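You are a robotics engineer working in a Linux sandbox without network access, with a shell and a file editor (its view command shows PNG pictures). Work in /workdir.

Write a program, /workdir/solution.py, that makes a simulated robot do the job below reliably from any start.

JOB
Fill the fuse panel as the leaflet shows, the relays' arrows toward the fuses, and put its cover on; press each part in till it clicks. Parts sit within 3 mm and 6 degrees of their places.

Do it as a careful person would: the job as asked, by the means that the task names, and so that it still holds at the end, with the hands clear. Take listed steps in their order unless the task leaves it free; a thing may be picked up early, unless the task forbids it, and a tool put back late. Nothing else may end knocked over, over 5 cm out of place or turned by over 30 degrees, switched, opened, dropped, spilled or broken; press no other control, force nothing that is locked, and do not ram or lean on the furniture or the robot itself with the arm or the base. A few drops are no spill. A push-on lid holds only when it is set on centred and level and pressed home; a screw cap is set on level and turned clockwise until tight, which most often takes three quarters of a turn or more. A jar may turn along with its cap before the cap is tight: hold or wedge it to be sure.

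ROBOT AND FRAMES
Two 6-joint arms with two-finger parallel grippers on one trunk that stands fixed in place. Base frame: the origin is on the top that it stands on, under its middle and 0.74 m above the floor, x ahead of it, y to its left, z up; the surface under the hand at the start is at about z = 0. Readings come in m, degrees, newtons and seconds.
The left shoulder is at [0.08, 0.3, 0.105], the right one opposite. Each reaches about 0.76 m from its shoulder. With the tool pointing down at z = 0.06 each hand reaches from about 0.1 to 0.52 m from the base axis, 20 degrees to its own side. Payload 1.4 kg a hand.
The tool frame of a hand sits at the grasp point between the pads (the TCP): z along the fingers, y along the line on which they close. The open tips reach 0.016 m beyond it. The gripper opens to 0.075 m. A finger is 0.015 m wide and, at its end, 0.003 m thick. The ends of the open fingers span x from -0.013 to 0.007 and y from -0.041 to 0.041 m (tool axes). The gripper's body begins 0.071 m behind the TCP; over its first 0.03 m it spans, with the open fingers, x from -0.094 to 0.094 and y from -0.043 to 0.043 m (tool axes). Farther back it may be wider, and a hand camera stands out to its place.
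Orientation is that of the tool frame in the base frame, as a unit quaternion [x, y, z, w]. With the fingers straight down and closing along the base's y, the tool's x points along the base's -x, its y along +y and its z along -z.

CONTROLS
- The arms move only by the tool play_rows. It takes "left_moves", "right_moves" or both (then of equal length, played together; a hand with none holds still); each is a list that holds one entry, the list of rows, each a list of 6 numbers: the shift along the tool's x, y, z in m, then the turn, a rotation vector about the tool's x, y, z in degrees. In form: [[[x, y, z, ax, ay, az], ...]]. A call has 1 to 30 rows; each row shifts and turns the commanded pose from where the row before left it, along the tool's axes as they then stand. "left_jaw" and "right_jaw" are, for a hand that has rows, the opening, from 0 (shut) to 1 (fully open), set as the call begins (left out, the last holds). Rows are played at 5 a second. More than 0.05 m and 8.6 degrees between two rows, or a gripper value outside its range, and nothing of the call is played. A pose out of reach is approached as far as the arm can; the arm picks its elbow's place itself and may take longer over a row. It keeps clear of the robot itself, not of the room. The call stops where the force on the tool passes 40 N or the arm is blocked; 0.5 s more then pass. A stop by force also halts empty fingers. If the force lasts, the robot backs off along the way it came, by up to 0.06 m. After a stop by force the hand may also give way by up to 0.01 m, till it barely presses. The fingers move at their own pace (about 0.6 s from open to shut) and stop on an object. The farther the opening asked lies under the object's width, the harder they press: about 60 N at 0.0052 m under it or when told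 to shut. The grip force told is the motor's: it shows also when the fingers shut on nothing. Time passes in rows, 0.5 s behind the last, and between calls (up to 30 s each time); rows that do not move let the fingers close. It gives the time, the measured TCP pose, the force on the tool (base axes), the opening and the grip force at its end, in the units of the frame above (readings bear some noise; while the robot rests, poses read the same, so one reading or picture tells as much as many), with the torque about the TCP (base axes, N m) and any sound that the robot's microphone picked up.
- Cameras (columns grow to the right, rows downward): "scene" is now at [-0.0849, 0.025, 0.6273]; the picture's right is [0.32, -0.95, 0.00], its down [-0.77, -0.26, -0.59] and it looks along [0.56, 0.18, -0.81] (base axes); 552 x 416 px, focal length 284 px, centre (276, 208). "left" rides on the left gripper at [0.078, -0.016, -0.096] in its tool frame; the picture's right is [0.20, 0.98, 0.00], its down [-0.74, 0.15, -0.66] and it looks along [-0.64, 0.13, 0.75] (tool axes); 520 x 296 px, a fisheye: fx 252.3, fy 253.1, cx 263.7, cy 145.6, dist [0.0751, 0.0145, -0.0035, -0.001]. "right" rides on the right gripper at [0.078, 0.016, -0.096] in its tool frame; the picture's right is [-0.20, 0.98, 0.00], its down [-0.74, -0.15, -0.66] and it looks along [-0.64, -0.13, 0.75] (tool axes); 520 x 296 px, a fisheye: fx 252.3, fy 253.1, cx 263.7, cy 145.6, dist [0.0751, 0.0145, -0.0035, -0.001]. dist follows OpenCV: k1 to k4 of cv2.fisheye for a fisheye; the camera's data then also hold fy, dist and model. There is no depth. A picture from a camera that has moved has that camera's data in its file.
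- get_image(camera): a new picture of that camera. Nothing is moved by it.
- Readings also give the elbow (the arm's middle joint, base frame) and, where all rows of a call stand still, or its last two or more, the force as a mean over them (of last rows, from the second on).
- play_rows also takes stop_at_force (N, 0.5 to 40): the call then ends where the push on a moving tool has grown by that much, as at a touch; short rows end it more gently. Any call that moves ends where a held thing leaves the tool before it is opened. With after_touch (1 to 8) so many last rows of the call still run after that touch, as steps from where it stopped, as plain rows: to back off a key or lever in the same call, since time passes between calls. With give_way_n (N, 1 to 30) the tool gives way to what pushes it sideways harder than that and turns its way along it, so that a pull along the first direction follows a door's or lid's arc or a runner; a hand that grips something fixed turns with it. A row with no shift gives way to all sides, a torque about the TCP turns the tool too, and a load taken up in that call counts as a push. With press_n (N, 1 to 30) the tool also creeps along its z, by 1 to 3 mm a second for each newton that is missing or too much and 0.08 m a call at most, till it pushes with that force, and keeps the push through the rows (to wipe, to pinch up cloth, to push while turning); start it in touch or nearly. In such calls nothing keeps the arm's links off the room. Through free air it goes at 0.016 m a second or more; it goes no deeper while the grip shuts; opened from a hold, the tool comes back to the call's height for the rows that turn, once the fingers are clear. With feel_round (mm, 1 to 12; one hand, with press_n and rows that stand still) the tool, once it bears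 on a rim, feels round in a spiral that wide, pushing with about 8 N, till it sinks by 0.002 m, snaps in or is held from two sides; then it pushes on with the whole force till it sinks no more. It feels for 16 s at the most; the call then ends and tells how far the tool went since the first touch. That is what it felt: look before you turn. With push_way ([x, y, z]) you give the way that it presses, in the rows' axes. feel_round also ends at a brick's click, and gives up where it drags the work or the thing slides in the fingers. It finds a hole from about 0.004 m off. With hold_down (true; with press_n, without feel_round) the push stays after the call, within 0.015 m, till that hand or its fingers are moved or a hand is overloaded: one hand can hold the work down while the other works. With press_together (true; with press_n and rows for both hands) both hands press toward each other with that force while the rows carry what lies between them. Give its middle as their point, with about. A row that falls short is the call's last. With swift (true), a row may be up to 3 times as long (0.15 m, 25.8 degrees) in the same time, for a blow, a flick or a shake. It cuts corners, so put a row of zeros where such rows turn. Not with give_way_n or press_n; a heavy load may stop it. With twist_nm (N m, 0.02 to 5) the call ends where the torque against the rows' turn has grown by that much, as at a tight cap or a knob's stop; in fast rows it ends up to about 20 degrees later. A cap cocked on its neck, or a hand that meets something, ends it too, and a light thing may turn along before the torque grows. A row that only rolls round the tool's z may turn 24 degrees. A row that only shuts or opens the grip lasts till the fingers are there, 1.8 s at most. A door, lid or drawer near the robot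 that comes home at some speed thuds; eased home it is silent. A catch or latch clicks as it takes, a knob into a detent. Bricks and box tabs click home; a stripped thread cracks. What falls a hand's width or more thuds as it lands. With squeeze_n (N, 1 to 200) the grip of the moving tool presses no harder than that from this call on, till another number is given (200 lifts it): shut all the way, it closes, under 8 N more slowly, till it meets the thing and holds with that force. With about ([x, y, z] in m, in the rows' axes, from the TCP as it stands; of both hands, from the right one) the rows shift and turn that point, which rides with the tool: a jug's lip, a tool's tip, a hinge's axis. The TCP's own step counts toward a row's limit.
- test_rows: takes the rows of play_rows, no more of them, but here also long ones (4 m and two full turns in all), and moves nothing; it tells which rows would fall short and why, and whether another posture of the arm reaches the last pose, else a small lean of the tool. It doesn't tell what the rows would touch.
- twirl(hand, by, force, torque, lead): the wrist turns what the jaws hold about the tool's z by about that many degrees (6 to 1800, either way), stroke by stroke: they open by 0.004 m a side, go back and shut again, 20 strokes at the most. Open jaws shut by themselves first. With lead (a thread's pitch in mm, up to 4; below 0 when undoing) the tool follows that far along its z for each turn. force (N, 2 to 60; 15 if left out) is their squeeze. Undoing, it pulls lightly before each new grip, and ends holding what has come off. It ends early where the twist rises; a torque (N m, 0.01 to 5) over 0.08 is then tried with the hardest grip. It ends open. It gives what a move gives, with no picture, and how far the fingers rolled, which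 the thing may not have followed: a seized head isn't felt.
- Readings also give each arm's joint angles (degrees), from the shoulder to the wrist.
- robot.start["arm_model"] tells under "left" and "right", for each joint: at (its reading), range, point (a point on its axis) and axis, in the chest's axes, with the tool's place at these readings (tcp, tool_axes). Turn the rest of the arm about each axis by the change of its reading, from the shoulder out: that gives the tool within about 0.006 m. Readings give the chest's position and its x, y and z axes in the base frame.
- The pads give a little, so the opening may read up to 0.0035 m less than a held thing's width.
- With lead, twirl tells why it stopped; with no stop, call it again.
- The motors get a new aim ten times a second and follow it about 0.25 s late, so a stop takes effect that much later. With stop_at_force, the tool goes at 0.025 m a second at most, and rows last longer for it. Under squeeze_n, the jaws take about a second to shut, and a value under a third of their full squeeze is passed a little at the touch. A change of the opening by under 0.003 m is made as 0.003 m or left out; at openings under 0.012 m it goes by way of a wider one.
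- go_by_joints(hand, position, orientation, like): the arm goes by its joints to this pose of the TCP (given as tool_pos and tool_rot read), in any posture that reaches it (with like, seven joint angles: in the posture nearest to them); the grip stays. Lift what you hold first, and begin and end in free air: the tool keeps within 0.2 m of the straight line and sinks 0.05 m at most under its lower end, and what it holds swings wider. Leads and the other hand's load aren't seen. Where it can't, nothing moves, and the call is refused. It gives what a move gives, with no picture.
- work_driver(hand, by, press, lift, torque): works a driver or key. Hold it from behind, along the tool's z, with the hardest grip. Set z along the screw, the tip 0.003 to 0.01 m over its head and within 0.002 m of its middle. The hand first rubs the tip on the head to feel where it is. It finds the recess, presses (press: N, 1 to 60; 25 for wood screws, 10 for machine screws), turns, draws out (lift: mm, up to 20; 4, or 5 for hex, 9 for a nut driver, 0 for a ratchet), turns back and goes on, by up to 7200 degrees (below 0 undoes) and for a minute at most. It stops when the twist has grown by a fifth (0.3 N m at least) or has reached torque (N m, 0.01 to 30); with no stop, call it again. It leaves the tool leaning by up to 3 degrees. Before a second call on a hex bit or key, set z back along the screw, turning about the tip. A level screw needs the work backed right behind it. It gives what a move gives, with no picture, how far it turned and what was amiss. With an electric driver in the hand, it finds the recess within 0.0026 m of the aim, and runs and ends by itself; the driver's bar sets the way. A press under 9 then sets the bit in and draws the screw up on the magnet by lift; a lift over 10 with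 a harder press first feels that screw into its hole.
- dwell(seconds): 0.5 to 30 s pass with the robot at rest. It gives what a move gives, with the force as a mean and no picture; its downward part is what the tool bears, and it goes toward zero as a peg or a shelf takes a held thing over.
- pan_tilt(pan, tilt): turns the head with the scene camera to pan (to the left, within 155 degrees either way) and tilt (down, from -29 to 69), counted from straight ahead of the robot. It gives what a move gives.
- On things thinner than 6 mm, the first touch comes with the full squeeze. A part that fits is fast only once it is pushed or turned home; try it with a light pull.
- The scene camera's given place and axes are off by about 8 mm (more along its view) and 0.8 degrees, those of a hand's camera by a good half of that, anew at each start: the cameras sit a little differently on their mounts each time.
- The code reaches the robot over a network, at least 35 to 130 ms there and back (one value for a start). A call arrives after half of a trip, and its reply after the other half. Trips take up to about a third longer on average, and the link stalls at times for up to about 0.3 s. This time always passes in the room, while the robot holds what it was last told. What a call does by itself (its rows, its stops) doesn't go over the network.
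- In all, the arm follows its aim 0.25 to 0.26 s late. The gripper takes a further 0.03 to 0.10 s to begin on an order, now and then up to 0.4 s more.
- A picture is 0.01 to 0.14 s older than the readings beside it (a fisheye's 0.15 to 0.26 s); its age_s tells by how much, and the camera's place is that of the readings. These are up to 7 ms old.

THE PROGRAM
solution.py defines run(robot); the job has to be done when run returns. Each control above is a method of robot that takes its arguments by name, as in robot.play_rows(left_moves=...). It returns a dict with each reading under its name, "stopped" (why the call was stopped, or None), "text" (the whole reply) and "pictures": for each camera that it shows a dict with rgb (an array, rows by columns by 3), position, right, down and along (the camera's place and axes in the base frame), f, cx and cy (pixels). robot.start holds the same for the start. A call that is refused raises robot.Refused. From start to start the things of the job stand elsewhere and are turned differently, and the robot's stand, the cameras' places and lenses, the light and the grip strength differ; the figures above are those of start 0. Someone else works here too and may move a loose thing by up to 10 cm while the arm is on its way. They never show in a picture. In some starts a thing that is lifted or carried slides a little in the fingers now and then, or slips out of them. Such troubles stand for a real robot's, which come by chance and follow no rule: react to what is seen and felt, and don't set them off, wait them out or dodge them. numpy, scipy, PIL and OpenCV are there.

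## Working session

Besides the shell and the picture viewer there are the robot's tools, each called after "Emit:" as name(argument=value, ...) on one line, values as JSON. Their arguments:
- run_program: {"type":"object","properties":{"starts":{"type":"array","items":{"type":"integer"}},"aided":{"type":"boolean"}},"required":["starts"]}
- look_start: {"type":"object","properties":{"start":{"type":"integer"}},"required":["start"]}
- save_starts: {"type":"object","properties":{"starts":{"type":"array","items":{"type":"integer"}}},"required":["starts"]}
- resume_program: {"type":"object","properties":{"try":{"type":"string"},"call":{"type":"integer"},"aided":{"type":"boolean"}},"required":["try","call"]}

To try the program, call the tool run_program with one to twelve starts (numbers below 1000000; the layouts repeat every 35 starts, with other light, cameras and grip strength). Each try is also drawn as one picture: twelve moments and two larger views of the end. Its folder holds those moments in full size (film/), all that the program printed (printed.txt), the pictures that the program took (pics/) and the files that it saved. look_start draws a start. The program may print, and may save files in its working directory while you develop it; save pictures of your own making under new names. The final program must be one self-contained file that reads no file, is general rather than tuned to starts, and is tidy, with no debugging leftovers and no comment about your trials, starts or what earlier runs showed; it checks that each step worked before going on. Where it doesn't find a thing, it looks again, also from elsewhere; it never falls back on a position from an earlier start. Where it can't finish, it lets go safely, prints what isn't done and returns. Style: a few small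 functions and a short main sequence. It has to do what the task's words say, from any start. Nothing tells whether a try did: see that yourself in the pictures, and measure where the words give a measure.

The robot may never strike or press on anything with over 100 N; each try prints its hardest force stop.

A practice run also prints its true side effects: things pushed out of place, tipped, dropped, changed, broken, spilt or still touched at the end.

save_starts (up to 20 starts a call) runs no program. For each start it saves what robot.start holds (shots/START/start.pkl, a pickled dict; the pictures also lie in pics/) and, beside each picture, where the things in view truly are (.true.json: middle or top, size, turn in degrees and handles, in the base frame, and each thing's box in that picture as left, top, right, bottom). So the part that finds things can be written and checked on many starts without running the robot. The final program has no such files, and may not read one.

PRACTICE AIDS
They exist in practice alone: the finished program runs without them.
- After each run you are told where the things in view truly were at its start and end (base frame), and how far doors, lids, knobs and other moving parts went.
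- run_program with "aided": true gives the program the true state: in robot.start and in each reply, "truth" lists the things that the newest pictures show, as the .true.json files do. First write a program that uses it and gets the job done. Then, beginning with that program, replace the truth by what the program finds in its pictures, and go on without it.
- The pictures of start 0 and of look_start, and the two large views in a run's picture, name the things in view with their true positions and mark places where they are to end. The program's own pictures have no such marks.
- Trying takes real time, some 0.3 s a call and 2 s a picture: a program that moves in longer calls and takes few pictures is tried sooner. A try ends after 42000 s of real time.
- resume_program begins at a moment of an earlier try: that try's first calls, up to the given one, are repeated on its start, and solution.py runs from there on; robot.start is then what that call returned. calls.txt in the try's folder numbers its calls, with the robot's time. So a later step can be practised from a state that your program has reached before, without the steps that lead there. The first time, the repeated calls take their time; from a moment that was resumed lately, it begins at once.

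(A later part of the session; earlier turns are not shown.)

```bash
cd /workdir && ls && wc -l src/* && cat L.sh && . ./L.sh && L 049 67 215 560 170 | head -150
```

```text
L.sh
__pycache__
a.txt
b.txt
build.py
core.py
core_old.py
crop.py
dev
ed.py
found0.pk
found12.pk
found17.pk
found19.pk
found20.pk
found27.pk
found3.pk
found31.pk
found32.pk
found7.pk
found9.pk
furn.pk
kin.py
lg.sh
lib.py
mkstate.py
mont.py
obs.pk
ov.py
pan0.py
pan1.py
pan2.py
pan3.py
pan4.py
panels.pkl
pics
pv.pk
runs
shots
show.py
sm.py
solution.py
src
src_038
src_041
src_045
src_048
start0
states
sv.py
t1.py
t10.py
t11.py
t12.py
t13.py
t14.py
t15.py
t16.py
t17.py
t18.py
t19.py
t2.py
t20.py
t21.py
t22.py
t23.py
t24.py
t25.py
t26.py
t27.py
t28.py
t29.py
t3.py
t30.py
t31.py
t32.py
t33.py
t34.py
t35.py
t36.py
t37.py
t38.py
t39.py
t4.py
t40.py
t41.py
t5.py
t6.py
t60.py
t61.py
t62.py
t63.py
t64.py
t65.py
t66.py
t67.py
t7.py
t70.py
t71.py
t72.py
t73.py
t74.py
t75.py
t76.py
t8.py
t9.py
v
vis.py
   126 src/10_geom.py
    62 src/20_cam.py
   107 src/30_panel.py
   206 src/35_parts.py
   269 src/40_arm.py
   254 src/50_room.py
   244 src/60_survey.py
   194 src/70_holds.py
   398 src/80_job.py
   115 src/85_cover.py
    87 src/90_main.py
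  2062 total
L () { grep -v -e labels -e ' kept ' runs/$1_start$2/log.txt | awk -F'[][]' -v a=$3 -v b=$4 '$2>=a && $2<=b' | cut -c1-${5:-150}; }
S () { ls runs/$1_start$2/s*.jpg | awk -F'/s' -v a=$3 -v b=$4 '{n=substr($NF,1,4)+0; if(n>=a&&n<=b) print}'; }
[221] pre white right 0 tilt 11 open 34.7 q 0.99 cost 1.12
[227] down [-0.9 0.7 1.8]
[232] TEXT play_rows row 6 (right hand): the held thing left the tool
[232] TROUBLE the right arm was stopped: stopped in row 6 (right hand): the held thing left the tool; the commanded pose is now the measured one 453.6
[237] inspected grey [332.6 -150.1 13.8] [-1.0 0.0 0.0] 0.8 460.8
[244] pre grey right 1 tilt 0 open 43.7 q 0.92 cost 0.06
[250] down [-0.4 -0.2 -0.5]
[256] load [0.6 1.1 0.5 0.3 -0.5 -0.0] 1.0
[264] offered [-3.2 1.6 0.9 0.1 0.0 -0.6] 1.14 lean 10 [213.7 -87.8 83.3]
[264] print 0.3 grey
[270] refused
[274] load [-0.3 0.6 0.2 0.1 -0.0 -0.2] 0.85
[279] offered [2.0 -0.9 -0.2 2.6 0.1 0.7] 1.1 lean 10 [275.1 -66.0 104.0]
[279] print 0.24 grey
[292] insert left 0 axis 1
[297] load [-1.7 -0.3 -0.5 -0.5 0.0 -0.4] 0.94
[300] gauge [14.3 2.4 -17.6] shift -0.52
[310] rub 0.0 [0.5 -1.4 -6.3]
[312] TEXT play_rows  heard: snap
[312] pressed True 18 F 19.8 607.1
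[313] eased 2.87 [0.7 -0.6 3.4]
[314] home [0.7 -1.0 -0.9]
[317] check [0.5 -0.7 0.5] 1.09
[317] === seated 1 cpu 133
[334] inspected None 643.4
[334] TROUBLE a part is not where it was 643.4
[338] inspected grey [172.4 -151.3 13.8] [0.0 1.0 0.0] 0.85 655.7
[349] pre grey left 0 tilt 15 open 43.7 q 1.13 cost 0.3
[355] down [2.1 1.1 1.1]
[361] load [-0.3 0.5 0.3 0.1 0.5 -0.4] 1.01
[368] offered [-2.7 1.3 -3.0 1.1 0.1 0.2] 1.11 lean 10 [311.5 74.7 104.0]
[368] print 0.24 grey
[375] load [0.1 -0.5 -0.2 -0.3 -0.3 0.4] 1.15
[379] load [0.0 -0.2 0.1 -0.5 0.2 0.2] 1.21
[383] load [-0.1 -0.0 -0.2 -0.3 0.0 0.1] 1.19
[389] offered [-2.6 -2.3 -2.0 0.5 -0.0 0.6] 1.22 lean 10 [192.8 -2.2 82.9]
[389] print 0.37 grey
[401] insert right 3 axis 1
[406] load [-0.8 1.2 0.7 0.5 0.4 0.0] 0.98
[409] gauge [13.7 -2.1 -15.8] shift -2.75
[419] rub 0.0 [-0.3 0.4 -6.5]
[421] TEXT play_rows  heard: snap
[421] pressed True 18 F 16.8 878.9
[422] eased 1.78 [2.2 1.4 3.0]
[423] home [-0.1 0.3 -0.2]
[426] check [0.1 0.1 1.1] 1.07
[426] === seated 2 cpu 249
[440] inspected white [227.1 -101.1 13.7] [-1.0 0.0 0.0] 0.79 907.7
[447] pre white right 2 tilt 14 open 54.0 q 0.86 cost 6.3
[453] down [-0.9 -1.5 -1.4]
[455] no offer [1.0 -0.3 0.0]
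[461] laid [160.0 -91.1 15.1]
[469] inspected white [160.3 -89.8 13.8] [0.0 1.0 0.0] 0.89 974.6
[477] pre white left 0 tilt 0 open 43.7 q 1.05 cost 0.03
[481] down [-1.1 0.7 2.1]
[487] load [-0.4 0.5 -0.4 -1.0 -0.4 0.1] 1.13
[494] offered [-1.1 1.3 -1.9 -0.8 -0.3 1.3] 0.95 lean 10 [303.9 1.8 97.4]
[494] print -0.18 white
[502] load [0.1 -0.2 -0.5 0.3 -0.2 0.6] 1.12
[508] offered [0.5 -5.9 -0.8 0.3 -0.2 1.1] 1.18 lean 10 [165.4 88.1 89.8]
[508] print -0.19 white
[521] insert right 4 axis 1
[526] load [-0.8 1.5 -0.2 0.1 -0.1 0.2] 1.05
[529] gauge [14.9 -1.0 -15.6] shift -2.97
[537] rub 0.0 [0.9 0.7 -6.2]
[539] TEXT play_rows  heard: snap
[539] pressed True 18 F 17.3 1119.1
[540] eased 1.64 [0.2 0.9 2.4]
[541] home [1.0 0.6 -0.1]
[544] check [0.5 0.3 0.4] 1.13
[544] === seated 3 cpu 309
[544] TROUBLE there is no view of a part 1123.6
[544] TROUBLE there is no view of a part 1123.6
[544] TROUBLE there is no view of a part 1123.6
```

```bash
cd /workdir && cat src/50_room.py src/60_survey.py
```

```text
# ---------------------------------------------------------------- keeping clear

# Sections of a finger in millimetres: z, then its span along x and its thickness.
FINGER = np.array([[-71, -90, 8, 20], [-55, -60, 10, 26], [-40, -45, 10, 22], [-20, -32, 8, 13],
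                   [-10, -25, 7.5, 8.5], [0, -18, 7, 6], [16, -6, 6, 3]])
FINGER_LEVELS = (16, 12, 8, 4, 0, -5, -10, -20, -30, -40, -50, -60, -71)
HAND_BOXES = [Box.spanning((-94, 8), (-43, 43), (-87, -71)), Box.spanning((0, 96), (-30, 30), (-118, -84))]
POLE = [Box.spanning((-75, 20), (-48, 48), (0, 700)), Box.spanning((-85, 25), (-55, 55), (0, 40)),
        Box.spanning((25, 52), (-36, 36), (0, 40))]
# The panel's body, its screw ears, its plug and the cable to the plug.
PANEL_BOXES = [Box.spanning((-90, 81), (-110.5, 110.5), (-40, 3)), Box.spanning((-12, 12), (-130, 130), (-40, -34)),
               Box.spanning((115, 141), (71, 112), (-40, -14)), Box.spanning((80, 128), (42, 71), (-40, -14))]
BASE_BOXES = [Box.spanning((-50, 50), (-50, 50), (0, 160)), Box.spanning((-45, 45), (-105, 105), (0, 8))]


def finger_section(z):
    return [np.interp(z, FINGER[:, 0], FINGER[:, i]) for i in (1, 2, 3)]


def hand_points(opening):
    """Points on the fingers, the gripper's body and the camera, in the tool frame."""
    points = []
    for z in FINGER_LEVELS:
        low, high, thick = finger_section(z)
        xs = np.linspace(low, high, int((high - low) / (6 if z > -12 else 16)) + 2)
        inner = opening / MM / 2
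        points.append(grid(xs, (-inner - thick, -inner, inner, inner + thick), [z]) * MM)
    shell = grid((-1, -0.5, 0, 0.5, 1), (-1, 0, 1), (-1, 1))
    return np.concatenate(points + [place(box.frame, shell * box.half) for box in HAND_BOXES])


def hand_boxes(opening):
    boxes = list(HAND_BOXES)
    for near, far in zip(FINGER_LEVELS, FINGER_LEVELS[1:]):
        low, high, thick = finger_section((near + far) / 2)
        boxes += [Box.spanning((low, high), side * (opening / MM / 2 + np.array([0, thick])), (far, near)) for side in (-1, 1)]
    return boxes


# Balls that cover the links: the joint that carries them, their place and their radius.
ARM_BALLS = ([(0, (0, 0, 35), 48), (0, (10, 0, 100), 55)] + [(1, (0, 0, z), 45) for z in (60, 110, 160, 210, 264)]
             + [(2, (x, 0, 60), 38) for x in (20, 70, 120, 170, 210)] + [(3, (0, 0, 0), 45), (4, (0, 0, 0), 45)]
             + [(5, (0, 0, -35), 36), (5, (0, 0, -65), 36)])
BALL_RADII = np.array([radius for _, _, radius in ARM_BALLS]) * MM


def arm_balls(frames):
    return np.concatenate([place(frames[joint], [np.array(spot) * MM]) for joint, spot, _ in ARM_BALLS], -2)


def gap_to(boxes, points, radii=0):
    """The least distance from each set of points to the boxes, counted up to 5 cm."""
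    gaps = np.full(points.shape[:-2], 0.05)
    middle = points.mean(-2)
    extent = (norm(points - middle[..., None, :]) + radii).max(-1)
    for box in boxes:
        near = box.distance(middle) - extent < gaps
        gaps[near] = np.minimum(gaps[near], (box.distance(points[near]) - radii).min(-1))
    return gaps


def ball_gap(points, radii, balls, ball_radii):
    return ((norm(points[..., :, None, :] - balls[..., None, :, :]) - ball_radii).min(-1) - radii).min(-1)


class Room:
    """What is known of the table, and how to move over it without touching anything."""

    def __init__(self, robot):
        self.robot = robot
        self.arms = [Arm(robot, 'left'), Arm(robot, 'right')]
        self.panel = self.table = self.lost = None
        self.furniture = []
        self.loose, self.seated = [], {}
        self.setbacks, self.failed_picks = [], []
        self.random = np.random.default_rng(0)

    def other(self, arm):
        return self.arms[arm is self.arms[0]]

    def things(self):
        return self.loose + list(self.seated.values())

    def setbacks_at(self, spot):
        return sum(norm((spot - other)[:2]) < 22 * MM for other in self.setbacks)

    def failures_like(self, arm, tool):
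        """How many picks have failed with the arm at about this tool pose."""
        return sum(ramp(angle_between(tool, other), 70 * DEG, 10 * DEG) for one, other in self.failed_picks
                   if one is arm and norm((tool - other)[:3, 3]) < 30 * MM)

    def fixed(self):
        panel = [] if self.panel is None else [box.at(self.panel) for box in PANEL_BOXES]
        return POLE + panel + self.furniture + [box.at(pose(arm.base)) for arm in self.arms for box in BASE_BOXES]

    def boxes(self, skip=None):
        return self.fixed() + [box for thing in self.things() if thing is not skip for box in thing.boxes]

    def gap(self, arm, q, opening=None, skip=None, alone=False, loaded=True):
        """How near the arm comes to anything in each of these postures."""
        frames = arm.chain(q)
        shape = hand_points(arm.opening if opening is None else opening)
        if arm.load and loaded:
            shape = np.r_[shape, place(arm.load.frame, arm.load.shape.hull)]
        hand, balls, boxes = place(frames[-1], shape), arm_balls(frames), self.boxes(skip)
        gaps = [gap_to(boxes, hand), (hand[..., 2] + 4 * MM * (shape[:, 2] > 0)).min(-1), gap_to(boxes, balls[:, 5:], BALL_RADII[5:]),
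                (balls[:, 5:, 2] - BALL_RADII[5:]).min(-1), ball_gap(hand[:, ::5], 0.01, balls[:, :7], BALL_RADII[:7])]
        if not alone:
            other = self.other(arm)
            theirs = arm_balls(other.chain(other.q))
            gaps += [ball_gap(balls, BALL_RADII, theirs, BALL_RADII), ball_gap(hand[:, ::5], 0, theirs, BALL_RADII),
                     gap_to([box.at(other.tool) for box in hand_boxes(other.opening) + (other.load.boxes if other.load else [])], hand)]
        return np.min(gaps, 0)

    def routes(self, arm, goal, wanted):
        """Lists of postures that lead to the goal with room to spare, the shortest first."""
        start = arm.q
        ends = np.array([start, goal])
        end_gaps, end_spots = self.gap(arm, ends), arm.tool_at(ends)[:, :3, 3]

        def free(a, b):
            path = glide(a, b, 2.5 * DEG)
            away = norm(arm.tool_at(path)[:, None, :3, 3] - end_spots)
            return (self.gap(arm, path) >= np.minimum(wanted, (end_gaps - 2 * MM + 0.2 * away).min(-1))).all()

        if free(start, goal):
            yield [start, goal]
        for spread in (8, 20, 45):
            shares = self.random.uniform(-0.1, 1.1, (150, 1)).clip(0, 1)
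            vias = start + shares * (goal - start) + (self.random.normal(0, 1, (150, 6)) - [0, 1, 0.5, 0, 0, 0]) * spread * DEG
            again, room = arm.solve(arm.tool_at(vias))
            vias = vias[(room > 0) & (norm(again - vias) < 1e-3)]
            vias = sorted(vias[self.gap(arm, vias) > wanted], key=lambda q: norm(q - start) + norm(q - goal))[:25]
            firsts = []
            for via in vias:
                if free(start, via):
                    if free(via, goal):
                        yield [start, via, goal]
                        break
                    firsts.append(via)
            lasts = [via for via in vias if free(via, goal)]
            yield from itertools.islice(([start, a, b, goal] for a in firsts[:5] for b in lasts[:5] if free(a, b)), 1)

    def reach(self, arm, goal, opening=None, wanted=25 * MM, onward=np.zeros((0, 6))):
        """Move to a posture if there is a free way to it and from it onward; tell whether there was."""
        if opening is not None and abs(opening - arm.opening) > 4 * MM:
            arm.anchor()
            arm.grip(opening)
        for stops in itertools.islice(self.routes(arm, goal, wanted), 3):
            arm.anchor()
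            path = np.concatenate([glide(a, b) for a, b in zip(stops, stops[1:])])
            objection = arm.objection(path, onward)
            if not objection:
                with contextlib.suppress(OutOfReach):
                    arm.follow(path, opening)
                return np.abs(arm.q - goal).max() < 3 * DEG
            if 'no clear posture' in objection:
                break
        return False

    def travel(self, arm, goal, opening=None):
        if not any(self.reach(arm, goal, opening, wanted * MM) for wanted in (25, 15, 8)):
            raise Trouble(f'no free way for the {arm.name} arm')

    def park(self, arm):
        aside = np.array([75 * arm.side, -8, -5, -25, 0, 0]) * DEG
        if np.abs(arm.q - aside).max() > 8 * DEG:
            self.travel(arm, aside)

    def viewpoints(self, arm, target, distances, count=3000):
        """Random postures in which the hand's camera has the target in clear view beside the fingertips."""
        toward = unit(self.random.normal(0, 0.55, (count, 3)) * [1, 1, 0] - Z)
        across = unit(np.cross(toward, self.random.normal(0, 1, (count, 3))))
        rays = pose(target - toward * self.random.uniform(*distances, (count, 1)),
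                    np.stack([across, np.cross(toward, across), toward], -1))
        tools = rays @ spin(X, self.random.uniform(-20, -12, count) * DEG) @ inv(arm.eye)
        q, room = arm.solve(tools)
        return q[room > 4 * DEG]

    def sharpness(self, arm, q, spots, opening):
        """For each posture and spot, the pixels per millimetre of table that the hand's camera gives; 0 if it is hidden."""
        lens = View(arm.lens, arm.eye)
        rays = lens.rays(grid(range(0, lens.rgb.shape[0], 4), range(0, lens.rgb.shape[1], 4))[:, ::-1])
        free = np.all([np.isinf(entry(box, arm.eye[:3, 3], rays)) for box in hand_boxes(opening)], 0)
        free = cv2.erode(free.reshape(lens.rgb.shape[0] // 4, -1).astype(np.float32), np.ones((7, 7)), borderValue=0)
        eyes = arm.tool_at(q) @ arm.eye
        rays = spots - eyes[:, None, :3, 3]
        seen = sample(free, lens.project(rays @ eyes[:, :3, :3]) / 4) > 0.5
        for box in self.fixed():
            seen &= entry(box, eyes[:, None, :3, 3], rays) > 1
        return seen * -unit(rays)[..., 2] * lens.focal[0] * MM / norm(rays)

    def look(self, arm):
        """A picture of the hand's camera, with boxes around the parts of the robot that may show in it."""
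        view = arm.look()
        view.screens = list(POLE)
        for one in self.arms:
            view.screens += [box.at(one.tool) for box in hand_boxes(one.opening)] + [box.at(pose(one.base)) for box in BASE_BOXES]
            view.screens += [Box(pose(ball), np.full(3, 0.8 * radius)) for ball, radius in zip(arm_balls(one.chain(one.q)), BALL_RADII)]
        return view

    def observe(self, arm, skip=None):
        """The evidence of a new picture, with all that is known to stand in the way."""
        return Evidence(self.look(arm), self.boxes(skip))


def sweep(room, arm, spots):
    """Views of a hand's camera that together show as many of these spots as it can see."""
    room.park(room.other(arm))
    choices = room.viewpoints(arm, spots[room.random.integers(len(spots), size=6000)], (0.2, 0.32), 6000)[:700]
    choices = choices[room.gap(arm, choices, 0) > 0.035]
    worth, best, views = ramp(room.sharpness(arm, choices, spots, 0), 0.45, 0.95), np.zeros(len(spots)), []
    while len(choices):
        gains = np.maximum(worth - best, 0).sum(1)
        if gains.max() < 0.012 * len(spots):
            break
        pick = np.argmax(gains / (1 + 0.1 * norm(choices - arm.q)))
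        if room.reach(arm, choices[pick], 0, 0.03):
            views.append(room.look(arm))
            best = np.maximum(best, worth[pick])
        worth[pick] = 0
    return views


def learn_arm(room, arm, count=9):
    """Look at the panel's labels from varied postures to learn the flaws of an arm."""
    room.park(room.other(arm))
    middle = place(room.panel, [LABELS.mean(0)])[0]
    choices = room.viewpoints(arm, middle, (0.16, 0.27))[:400]
    gaps, tried = room.gap(arm, choices, 0), []
    eyes = arm.tool_at(choices) @ arm.eye
    quality = -norm(eyes[:, :3, 3] - middle) / 0.1 - 3 * unit(middle - eyes[:, :3, 3])[:, 2]
    while len(arm.sightings) < count and len(tried) < 2 * count:
        unsure = len(arm.sightings) < 3
        novelty = np.min([norm(choices - q) for q in tried], 0) if tried else 0
        goal = choices[np.argmax(np.where(gaps > (0.045 if unsure else 0.03), quality + 2 * novelty, -9))]
        tried.append(goal)
        if room.reach(arm, goal, 0, 0.04 if unsure else 0.025):
            sight(room, arm, unsure)
    if len(arm.sightings) < 5:
        raise Trouble(f'the {arm.name} camera cannot make out the panel')


def sight(room, arm, rough=False):
    """Take a picture of the panel and learn from it. Gives the view, placed by the labels, or None."""
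    view = arm.look()
    if not sight_panel(view, room.panel, rough):
        return None
    arm.sightings.append((arm.read, arm.way, inv(view.frame) @ room.panel))
    room.panel, before = calibrate(room.arms, room.panel), room.panel
    view.frame = room.panel @ inv(before) @ view.frame
    return view


# ---------------------------------------------------------------- finding things

CELL = 2.5 * MM
CELLS = grid(np.arange(-48, 312) * CELL, np.arange(-310, 311) * CELL, [0]).reshape(360, 621, 3)


def overlay(evidence, points, names):
    """Maps of the table: for each name the mean over the views that show a point, and last their weight."""
    sums = np.zeros((len(names) + 1,) + points.shape[:-1], np.float32)
    for one in evidence:
        rough = one.view.shows(one.view.pixels(points[::8, ::8]), -20) & (norm(points[::8, ::8] - one.eye) < 0.45)
        if rough.any():
            area = tuple(slice(max(8 * index.min() - 8, 0), 8 * index.max() + 8) for index in np.nonzero(rough))
            pixels, seen = one.in_sight(points[area])
            weight = seen * (0.04 * (one.eye[2] - points[area][..., 2]).clip(0) / norm(one.eye - points[area]) ** 3) ** 2
            sums[(slice(None),) + area] += [weight * one.read(name, pixels) for name in names] + [weight]
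    return [*(sums[:-1] / (sums[-1] + 1e-5)), sums[-1]]


def match_outline(chart, half, region, yaws):
    """Where in a region of a map a rectangle stands out most from its surroundings; gives its frame and how clearly."""
    offsets, cells = grid(*[np.arange(-48, 49) * 2 * CELL] * 2, [0]), CELLS[::2, ::2]
    allowed, best = region.distance(cells) < 0.05, (np.eye(4), -1)
    for yaw in yaws:
        away = Box(spin(Z, yaw), np.append(half[:2], 1)).distance(offsets).reshape(97, 97)
        inside, ring = (away < 0) & (away > -0.04), (away > 0) & (away < 0.02)
        scores = allowed * cv2.filter2D(np.float32(chart[::2, ::2]), -1, inside / inside.sum() - ring / ring.sum())
        if scores.max() > best[1]:
            best = (pose(cells.reshape(-1, 3)[scores.argmax()], turn(Z, yaw)), scores.max())
    return best


def nearest_views(evidence, point, count):
    """The views that show a point best."""
    around = point + grid(*[(-0.02, 0, 0.02)] * 2, [0])[None]
    worth = [one.in_sight(around)[1].mean() ** 3 * (one.eye - point)[2] / norm(one.eye - point) ** 3 for one in evidence]
    return [evidence[i] for i in np.argsort(worth)[::-1][:count] if worth[i] > 0]


def footprint(box):
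    """Which cells of the map lie under a box."""
    mask = np.zeros(CELLS.shape[:2], np.uint8)
    corners = (box.corners() - CELLS[0, 0])[:, 1::-1] / CELL
    return cv2.fillConvexPoly(mask, cv2.convexHull(np.int32(corners * 16)), 1, shift=4) > 0


def plain_chart(evidence, level, known):
    """A map of what is neither bare table nor coloured nor one of the known boxes."""
    plain, weight = overlay(evidence, CELLS + level * Z, ['plain'])
    return np.where(weight > 1e-3, plain, 0.5) * ~np.any([footprint(Box(box.frame, box.half + 8 * MM)) for box in known], 0)


def find_block(evidence, chart, kind, region, yaws):
    """A tray or the cover, lying on the table somewhere in a region."""
    frame, clear = match_outline(chart, SHAPES[kind].half, region, yaws)
    thing = Thing(kind, frame @ pose(SHAPES[kind].length * Z) @ HEAD_UP)
    for spread in (8, 3):
        thing.frame = refine(nearest_views(evidence, thing.middle, 6), thing, thing.frame, (spread, spread, 0, 0, 0, spread / 2))[0]
    return thing if clear > 0.3 else None


def find_furniture(room, evidence):
    """Boxes around the leaflet and the trays."""
    chart = plain_chart(evidence, 0, room.fixed()) * (place(inv(room.panel), CELLS)[..., 0] > 0.15)
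    foot, _ = match_outline(chart, np.array([0.02, 0.213]), Box.spanning((190, 280), (-100, 300), (-40, -40)).at(room.panel), np.arange(-20, 21, 2) * DEG)
    foot = foot @ pose(-0.023 * X)
    boxes = [Box.spanning((0, 300), (-222, 222), (0, 60)).at(foot), Box.spanning((0, 80), (-222, 222), (0, 290)).at(foot @ spin(Y, 27 * DEG))]
    chart = plain_chart(evidence, 10 * MM, room.fixed())
    for kind, x, y in (('fuse tray', -10, 290), ('relay tray', -80, -305)):
        tray = find_block(evidence, chart, kind, Box.spanning((x, x), (y, y), (-40, -40)).at(room.panel), np.arange(-12, 13, 4) * DEG)
        boxes += tray.boxes if tray else []
    return boxes


def find_cover(room, evidence, region):
    return find_block(evidence, plain_chart(evidence, 15 * MM, room.fixed()), 'cover', region, np.arange(-90, 90, 4) * DEG)


def find_table(room, evidence):
    """Which cells of the map lie on the table and within reach."""
    bare, weight = overlay(evidence, CELLS, ['bare'])
    bare = cv2.morphologyEx(np.uint8((bare > 0.7) & (weight > 1e-3)), cv2.MORPH_OPEN, np.ones((15, 15)))
    near = Box.spanning((-250, 200), (-450, 450), (0, 1)).at(room.panel)
    _, patches = cv2.connectedComponents(bare | footprint(near))
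    ours = patches == patches[footprint(near)][0]
    hull = cv2.fillConvexPoly(np.zeros_like(bare), cv2.convexHull(cv2.findNonZero(np.uint8(ours))), 1)
    return (cv2.erode(hull, np.ones((13, 13)), borderValue=0) > 0) & np.any([norm(CELLS - arm.base) < 0.64 for arm in room.arms], 0)


def fit_part(evidence, kind, spot, level):
    """The part at rest on a level that best explains one view around a spot."""
    thing, shape = Thing(kind, None), SHAPES[kind]
    # On a side, on the next side, on its head, and upright.
    rests = [(spin(Y, 90 * DEG), shape.half[0]), (spin(X, 90 * DEG), shape.half[1]), (np.eye(4), shape.half[2]),
             (HEAD_UP, shape.half[2] if level else shape.length - shape.half[2])]
    trials, fits = grid(*[np.arange(-7, 8, 3.5) * MM] * 2, np.arange(24) * 15 * DEG), []
    for rest, height in rests:
        middle = (level + height) * Z + evidence.view.on_level(evidence.view.pixels(spot), level + height) * [1, 1, 0]
        frames = pose(middle + trials * [1, 1, 0], turn(Z, trials[:, 2])) @ rest @ inv(shape.boxes[0].frame)
        scores = agreement([evidence], thing, frames).reshape(-1, 24)
        fits += [(scores[:, yaw].max(), frames[24 * scores[:, yaw].argmax() + yaw]) for yaw in range(24)
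                 if scores[:, yaw].max() >= scores[:, [yaw - 1, (yaw + 1) % 24]].max()]
    fits = [refine([evidence], thing, frame, (2.5, 2.5, 0, 0, 0, 6), rounds=6, count=60) for _, frame in sorted(fits, key=lambda f: -f[0])[:8]]
    thing.frame, thing.score = max(fits, key=lambda f: f[1])
    thing.likeness = likeness([evidence], thing)
    if shape is RELAY:
        thing.kind = relay_kind(evidence, thing)
    return thing


def fit_leaning(evidence, thing):
    """Let a part take any attitude, if that explains several views much better than a rest does."""
    random, body = np.random.default_rng(0), inv(thing.shape.boxes[0].frame)
    middle = thing.middle
    trials = pose(middle + random.normal(0, 4 * MM, (6000, 3)), Rotation.random(6000, random_state=0).as_matrix()) @ body
    scores = np.concatenate([agreement(evidence, thing, frames) for frames in np.split(trials, 6)])
    fits = [refine(evidence, thing, frame, (3, 3, 3, 12, 12, 12), rounds=8) for frame in [thing.frame, *trials[np.argsort(-scores)[:9]]]]
    frame, score = refine(evidence, thing, max(fits, key=lambda f: f[1])[0], (2, 2, 2, 5, 5, 5))
    resting, least = refine(evidence, thing, thing.frame, (2, 2, 1, 0, 0, 4))
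    thing.frame = frame if score > least + 0.15 * abs(least) else resting


def relay_kind(evidence, thing):
    """Grey or white, by how light a relay's upper face is against the table around it."""
    spots, outward = thing.shape.faces
    upper = place(thing.frame, spots)[np.argsort(-outward @ thing.frame[2, :3])[:4]]
    angles = np.arange(24) * 15 * DEG
    pixels, seen = evidence.in_sight((thing.middle * [1, 1, 0] + 0.045 * turn(Z, angles) @ X)[None])
    bare = seen * evidence.read('bare', pixels) > 0.5
    table = np.median(evidence.read('light', pixels)[bare]) if bare.sum() > 3 else 0.45
    return 'white' if np.median(evidence.read('light', evidence.view.pixels(upper[None]))) > 1.12 * table else 'grey'


def family(kind):
    return 'grey' if kind == 'white' else kind


def certain(thing):
    return thing.likeness > 0.75 and thing.score > 9 or thing.likeness > 1.15 and thing.score > 3


def blob_scores(room, chart):
    """How much each cell of a map looks like the middle of a part that stands alone on the table."""
    offsets = norm(grid(*[np.arange(-12, 13) * CELL] * 2)).reshape(25, 25)
    disc, ring = (np.float32(mask / mask.sum()) for mask in (offsets < 9 * MM, (offsets > 24 * MM) & (offsets < 30 * MM)))
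    return cv2.filter2D(np.float32(chart), -1, disc) - cv2.filter2D(np.float32(np.maximum(chart, ~room.table)), -1, ring)


def fit_blobs(room, evidence, kind, count, levels, free):
    """Parts of a kind fitted to the likeliest spots of the map, until so many of them are certain; the best first."""
    points = CELLS + (levels + (22 if kind == 'grey' else 8) * MM)[..., None] * Z
    chart, weight = overlay(evidence, points, [kind])
    scores, fits = free * (weight > 1e-3) * blob_scores(room, chart), []
    while scores.max() > 0.2 and sum(map(certain, fits)) < count and len(fits) < count + 12:
        cell, tries = np.unravel_index(scores.argmax(), scores.shape), []
        blob = (norm(CELLS - CELLS[cell]) < 17 * MM) * chart
        spot = (blob[..., None] * CELLS).sum((0, 1)) / blob.sum() + points[cell] * Z
        for view in nearest_views(evidence, spot, 3):
            if not any(thing.likeness > 0.95 for thing in tries):
                tries.append(fit_part(view, kind, spot, levels[cell]))
        if tries:
            best = max(tries, key=lambda thing: thing.score)
            # The ribs of a tray look much like a relay.
            on_tray = kind == 'grey' and levels[cell] > 10 * MM
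            best.score *= (0.3 + 0.7 * scores[cell]) / (1 + 0.6 * on_tray + room.setbacks_at(spot))
            scores *= ~footprint(Box(best.boxes[0].frame, best.shape.half + 6 * MM))
            rivals = fits + room.loose + [other for other in room.seated.values() if family(other.kind) == kind]
            if all(norm((best.middle - other.middle)[:2]) > 14 * MM for other in rivals):
                fits.append(best)
        scores *= norm(CELLS - CELLS[cell]) > 14 * MM
    return sorted(fits, key=lambda thing: -thing.score)


def find_parts(room, evidence, area=True):
    """Add to the room the missing parts that the views show in an area of the map."""
    levels = np.max([footprint(box) * (box.frame[2, 3] + box.half[2]) for box in room.fixed()], 0)
    free = room.table & area & (cv2.dilate(levels, np.ones((9, 9))) < 0.05)
    for kind in [*TONES, 'grey']:
        count = sum(family(socket.kind) == kind for socket in SOCKETS) - sum(family(thing.kind) == kind for thing in room.things())
        if count > 0:
            known = [thing.boxes[0] for thing in room.things()] + [PANEL_BOXES[2].at(room.panel), *POLE] * (kind == 'grey')
            taken = np.any([footprint(Box(box.frame, box.half + 5 * MM)) for box in known], 0)
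            room.loose += [thing for thing in fit_blobs(room, evidence, kind, count, levels, free & ~taken) if thing.likeness > 0.62][:count]


def inspect(room, thing):
    """Look closely at a part and its neighbours. Gives the part as it is seen now, or None if it is not there."""
    spot, thorough = thing.middle, room.setbacks_at(thing.middle) > 0
    arm = min(room.arms, key=lambda one: norm(one.base - spot))
    room.park(room.other(arm))
    for farthest in (0.2, 0.35):
        choices = room.viewpoints(arm, spot, (0.14, farthest), 5000)[:500]
        choices = choices[room.gap(arm, choices, 0) > 0.025]
        if len(choices) > 5:
            break
    else:
        raise Trouble('there is no view of a part')
    sharp = room.sharpness(arm, choices, spot + grid(*[(-0.018, 0, 0.018)] * 2, [0.008]), 0)
    worth = 4 * (sharp > 0).mean(1) + sharp.max(1) - 0.1 * norm(choices - arm.q)
    bearings, evidence = unit((arm.tool_at(choices) @ arm.eye)[:, :3, 3] - spot), []
    for _ in range(8):
        pick = worth.argmax()
        reached = room.reach(arm, choices[pick], 0, 0.02)
        worth -= 2 * ramp(bearings @ bearings[pick], 0.8 if reached else 0.97, 1)
        if not reached:
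            continue
        view = room.look(arm)
        if thorough:
            sight_panel(view, room.panel, False)
        screens = [*room.seated.values(), *(other for other in room.loose if norm(other.middle - spot) > 0.06)]
        evidence.append(Evidence(view, room.fixed() + [box for other in screens for box in other.boxes]))
        shown = [other for other in room.loose if other.kind != 'cover' and (other is thing or norm(other.middle - spot) < 0.06 and nearest_views(evidence, other.middle, 1))]
        room.loose = [other for other in room.loose if other not in shown]
        find_parts(room, evidence, norm(CELLS - spot) < 0.07)
        room.loose += [other for other in shown if norm(other.middle - spot) > 0.02 and other is not thing
                       and not any(norm(new.middle - other.middle) < 0.02 for new in room.loose)]
        near = [other for other in room.loose if family(other.kind) == family(thing.kind) and norm((other.middle - spot)[:2]) < 0.025]
        thing = min(near, key=lambda other: norm(other.middle - spot), default=thing)
        if len(evidence) == 3 or near and not thorough and thing.likeness > (0.8 if thing.shape is RELAY else 1):
            break
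    if thing not in room.loose:
        return None
    if len(evidence) > 1:
        fit_leaning(evidence, thing)
    return thing


def search(room, kind, spot):
    """Sweep the table for a missing part, first around the spot where it may have got to. In the end, take stock of all parts anew."""
    spots = CELLS[::10, ::10][room.table[::10, ::10]] + 0.01 * Z
    spots, known, views = spots[gap_to(room.fixed(), spots[:, None]) > 0], room.loose, []
    for area in filter(np.any, (norm((spots - spot)[:, :2]) < 0.15, spots[:, 1] > -0.01, spots[:, 1] < 0.01)):
        views += sweep(room, min(room.arms, key=lambda one: norm(one.base - spots[area].mean(0))), spots[area])
        room.loose = list(known)
        find_parts(room, [Evidence(view, room.boxes()) for view in views])
        found = [thing for thing in room.loose if family(thing.kind) == family(kind) and thing not in known]
        log('searched', kind, len(views), *[(thing.middle * 1000, thing.likeness, thing.score) for thing in found])  #DEV
        if any(map(certain, found)):
            return
    room.loose = [thing for thing in known if thing.shape is COVER]
    find_parts(room, [Evidence(view, room.boxes()) for view in views])
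    log('stock', len(room.things()))  #DEV
```

```bash
cd /workdir && cat src/90_main.py && . ./L.sh && L 049 67 0 222 200 | head -70; echo ......; L 049 67 544 1400 220 | head -80
```

```text
# ---------------------------------------------------------------- the job

def find_panel(room):
    """Find the panel roughly with the head's camera."""
    for arm in room.arms:
        room.park(arm)
    for pan, tilt in ((0, 48), (15, 45), (-15, 45), (0, 58), (0, 38)):
        room.robot.pan_tilt(pan=pan, tilt=tilt)
        room.robot.dwell(seconds=0.5)
        view = View(room.robot.get_image(camera='scene')['pictures']['scene'])
        score, frame, _ = match_labels(view, pose([0.33, 0, PANEL_TOP]), (160, 320))
        log('panel', score, frame[:3, 3] * 1000)  #DEV
        if score > 5:
            return frame
    raise Trouble('the panel is not to be seen')


def survey(room):
    """Learn the arms' flaws at the panel, then map the table with the hands' cameras."""
    room.panel = find_panel(room)
    room.lost = room.panel[:3, 3]
    # Until they are seen, the leaflet and the cover get a wide berth.
    room.furniture = [Box.spanning((200, 400), (-100, 350), (-42, 260)).at(room.panel),
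                      Box.spanning((120, 450), (-450, -100), (-42, 40)).at(room.panel)]
    for arm in room.arms:
        learn_arm(room, arm)
    spots = place(room.panel, grid(np.arange(-0.32, 0.32, 0.025), np.arange(-0.55, 0.56, 0.025), [-0.03]))
    spots = spots[gap_to(POLE + [PANEL_BOXES[0].at(room.panel), room.furniture[0]], spots[:, None]) > 0]
    views = [view for arm in room.arms[::-1] for view in sweep(room, arm, spots[spots[:, 1] * arm.side > -0.01])]
    room.furniture = []
    evidence = [Evidence(view, room.fixed()) for view in views]
    room.furniture = find_furniture(room, evidence)
    cover = find_cover(room, evidence, Box.spanning((-100, 300), (-500, -100), (-40, -40)).at(room.panel))
    room.loose = [cover] if cover else []
    room.table = find_table(room, evidence)
    evidence.clear()
    find_parts(room, [Evidence(view, room.fixed()) for view in views])
    log('found', *[thing.kind for thing in room.loose])  #DEV


def persist(room, step, row, tries=20):
    """Repeat a step, clearing up after each mishap, until all places of a row are filled."""
    mishap, left = False, tries
    while not all(socket in room.seated for socket in row):
        if not left:
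            raise Trouble('a part would not go into its place')
        count = len(room.seated)
        try:
            if mishap:
                recover(room)
            mishap = False
            step(room, row)
        except Trouble as trouble:
            log('TROUBLE', trouble, room.robot.t)  #DEV
            room.setbacks.append(room.lost)
            mishap = True
        left = tries if len(room.seated) > count else left - 1
        if len(room.seated) > count: progress(room)  #DEV


def report(room, trouble):
    missing = [f'{socket.kind} in row {i + 1}' for i, row in enumerate(ROWS) for socket in row if socket not in room.seated]
    print(f'Not finished, as {trouble}. Not in place:', ', '.join(missing + ['the cover']))


def stand_clear(room):
    """Lay down whatever is still held, and take the hands out of the way."""
    for _ in range(3):
        with contextlib.suppress(Trouble):
            recover(room)
            for arm in room.arms:
                room.park(arm)
            return


def run(robot):
    room = Room(robot)
    try:
        survey(room)
        for row in ROWS:
            persist(room, fill, row)
        persist(room, cover_up, [RIM])
    except Trouble as trouble:
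        report(room, trouble)
    stand_clear(room)
[11] panel 9.9 [341.5 -2.5 40.0]
[199] found cover red red orange orange yellow yellow yellow green green green blue blue grey grey white grey white
[214] inspected white [450.6 -57.1 10.5] [0.0 -1.0 0.1] 0.78 421.2
[221] pre white right 0 tilt 11 open 34.7 q 0.99 cost 1.12
......
[544] check [0.5 0.3 0.4] 1.13
[544] === seated 3 cpu 309
[544] TROUBLE there is no view of a part 1123.6
[544] TROUBLE there is no view of a part 1123.6
[544] TROUBLE there is no view of a part 1123.6
[566] searched grey 5 [137.2 -354.1 13.8] 0.8 2.5 [502.5 -629.5 13.8] 0.65 2.34
[629] searched grey 19 [514.1 38.8 13.8] 0.81 12.75 [276.9 362.3 31.9] 0.64 3.65
[633] inspected white [515.2 38.3 13.8] [0.0 1.0 0.0] 0.89 1331.5
[641] pre white left 0 tilt 16 open 43.7 q 0.93 cost 1.32
[647] down [-1.0 -0.0 2.6]
[654] load [-1.0 -0.5 -1.3 0.2 0.2 0.2] 0.88
[661] offered [0.1 -0.7 -1.6 -1.1 0.4 -3.0] 0.78 lean 29 [299.4 132.2 129.9]
[661] print -0.12 white
[674] insert right 1 axis 1
[679] load [0.2 0.7 0.4 0.1 1.0 0.1] 0.59
[682] gauge [14.0 -0.8 -19.0] shift 1.75
[692] rub 0.0 [3.5 0.0 -6.8]
[694] TEXT play_rows  heard: snap
[694] pressed True 18 F 19.6 1449.9
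[695] eased 3.01 [0.4 0.4 3.0]
[696] home [3.9 -0.2 -0.6]
[699] check [-0.0 1.1 0.4] 0.99
[699] === seated 4 cpu 420
[716] inspected None 1485.1
[716] TROUBLE a part is not where it was 1485.1
[732] searched grey 4 [279.4 370.7 31.0] 0.62 0.95
[766] refused
[800] searched grey 20 [302.5 75.0 56.9] 0.63 1.36
[874] searched grey 36 [142.6 -351.9 13.8] 0.87 2.99
[874] stock 18
[891] inspected grey [553.0 -25.4 16.5] [-0.1 0.1 -1.0] 0.67 1855.0
[915] searched grey 5 [475.5 165.4 13.8] 1.31 4.93
[930] inspected None 1946.4
[930] TROUBLE a part is not where it was 1946.4
[942] inspected None 1964.5
[942] TROUBLE a part is not where it was 1964.5
[954] inspected None 1991.3
[954] TROUBLE a part is not where it was 1991.3
[970] searched grey 4 [470.5 172.0 25.0] 0.79 2.61
[997] refused
[1017] refused
[1034] searched grey 18 [191.6 388.0 13.0] 0.71 2.19
[1112] searched grey 36 [265.9 -234.6 31.9] 0.78 7.06
[1112] stock 18
[1124] inspected None 2335.1
[1124] TROUBLE a part is not where it was 2335.1
[1145] searched grey 5 [137.3 -352.3 13.8] 0.83 3.31
[1209] searched grey 20 [137.3 -352.3 13.8] 0.83 3.31
[1281] searched grey 37 [585.6 -354.6 13.8] 0.84 3.24
[1281] stock 18
[1293] inspected None 2687.6
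[1293] TROUBLE a part is not where it was 2687.6
[1305] inspected None 2717.7
[1305] TROUBLE a part is not where it was 2717.7
[1317] inspected None 2747.1
[1317] TROUBLE a part is not where it was 2747.1
[1317] GAVE UP a part would not go into its place
[1320] END 4 2752.3 cpu 1012 MB 312
```

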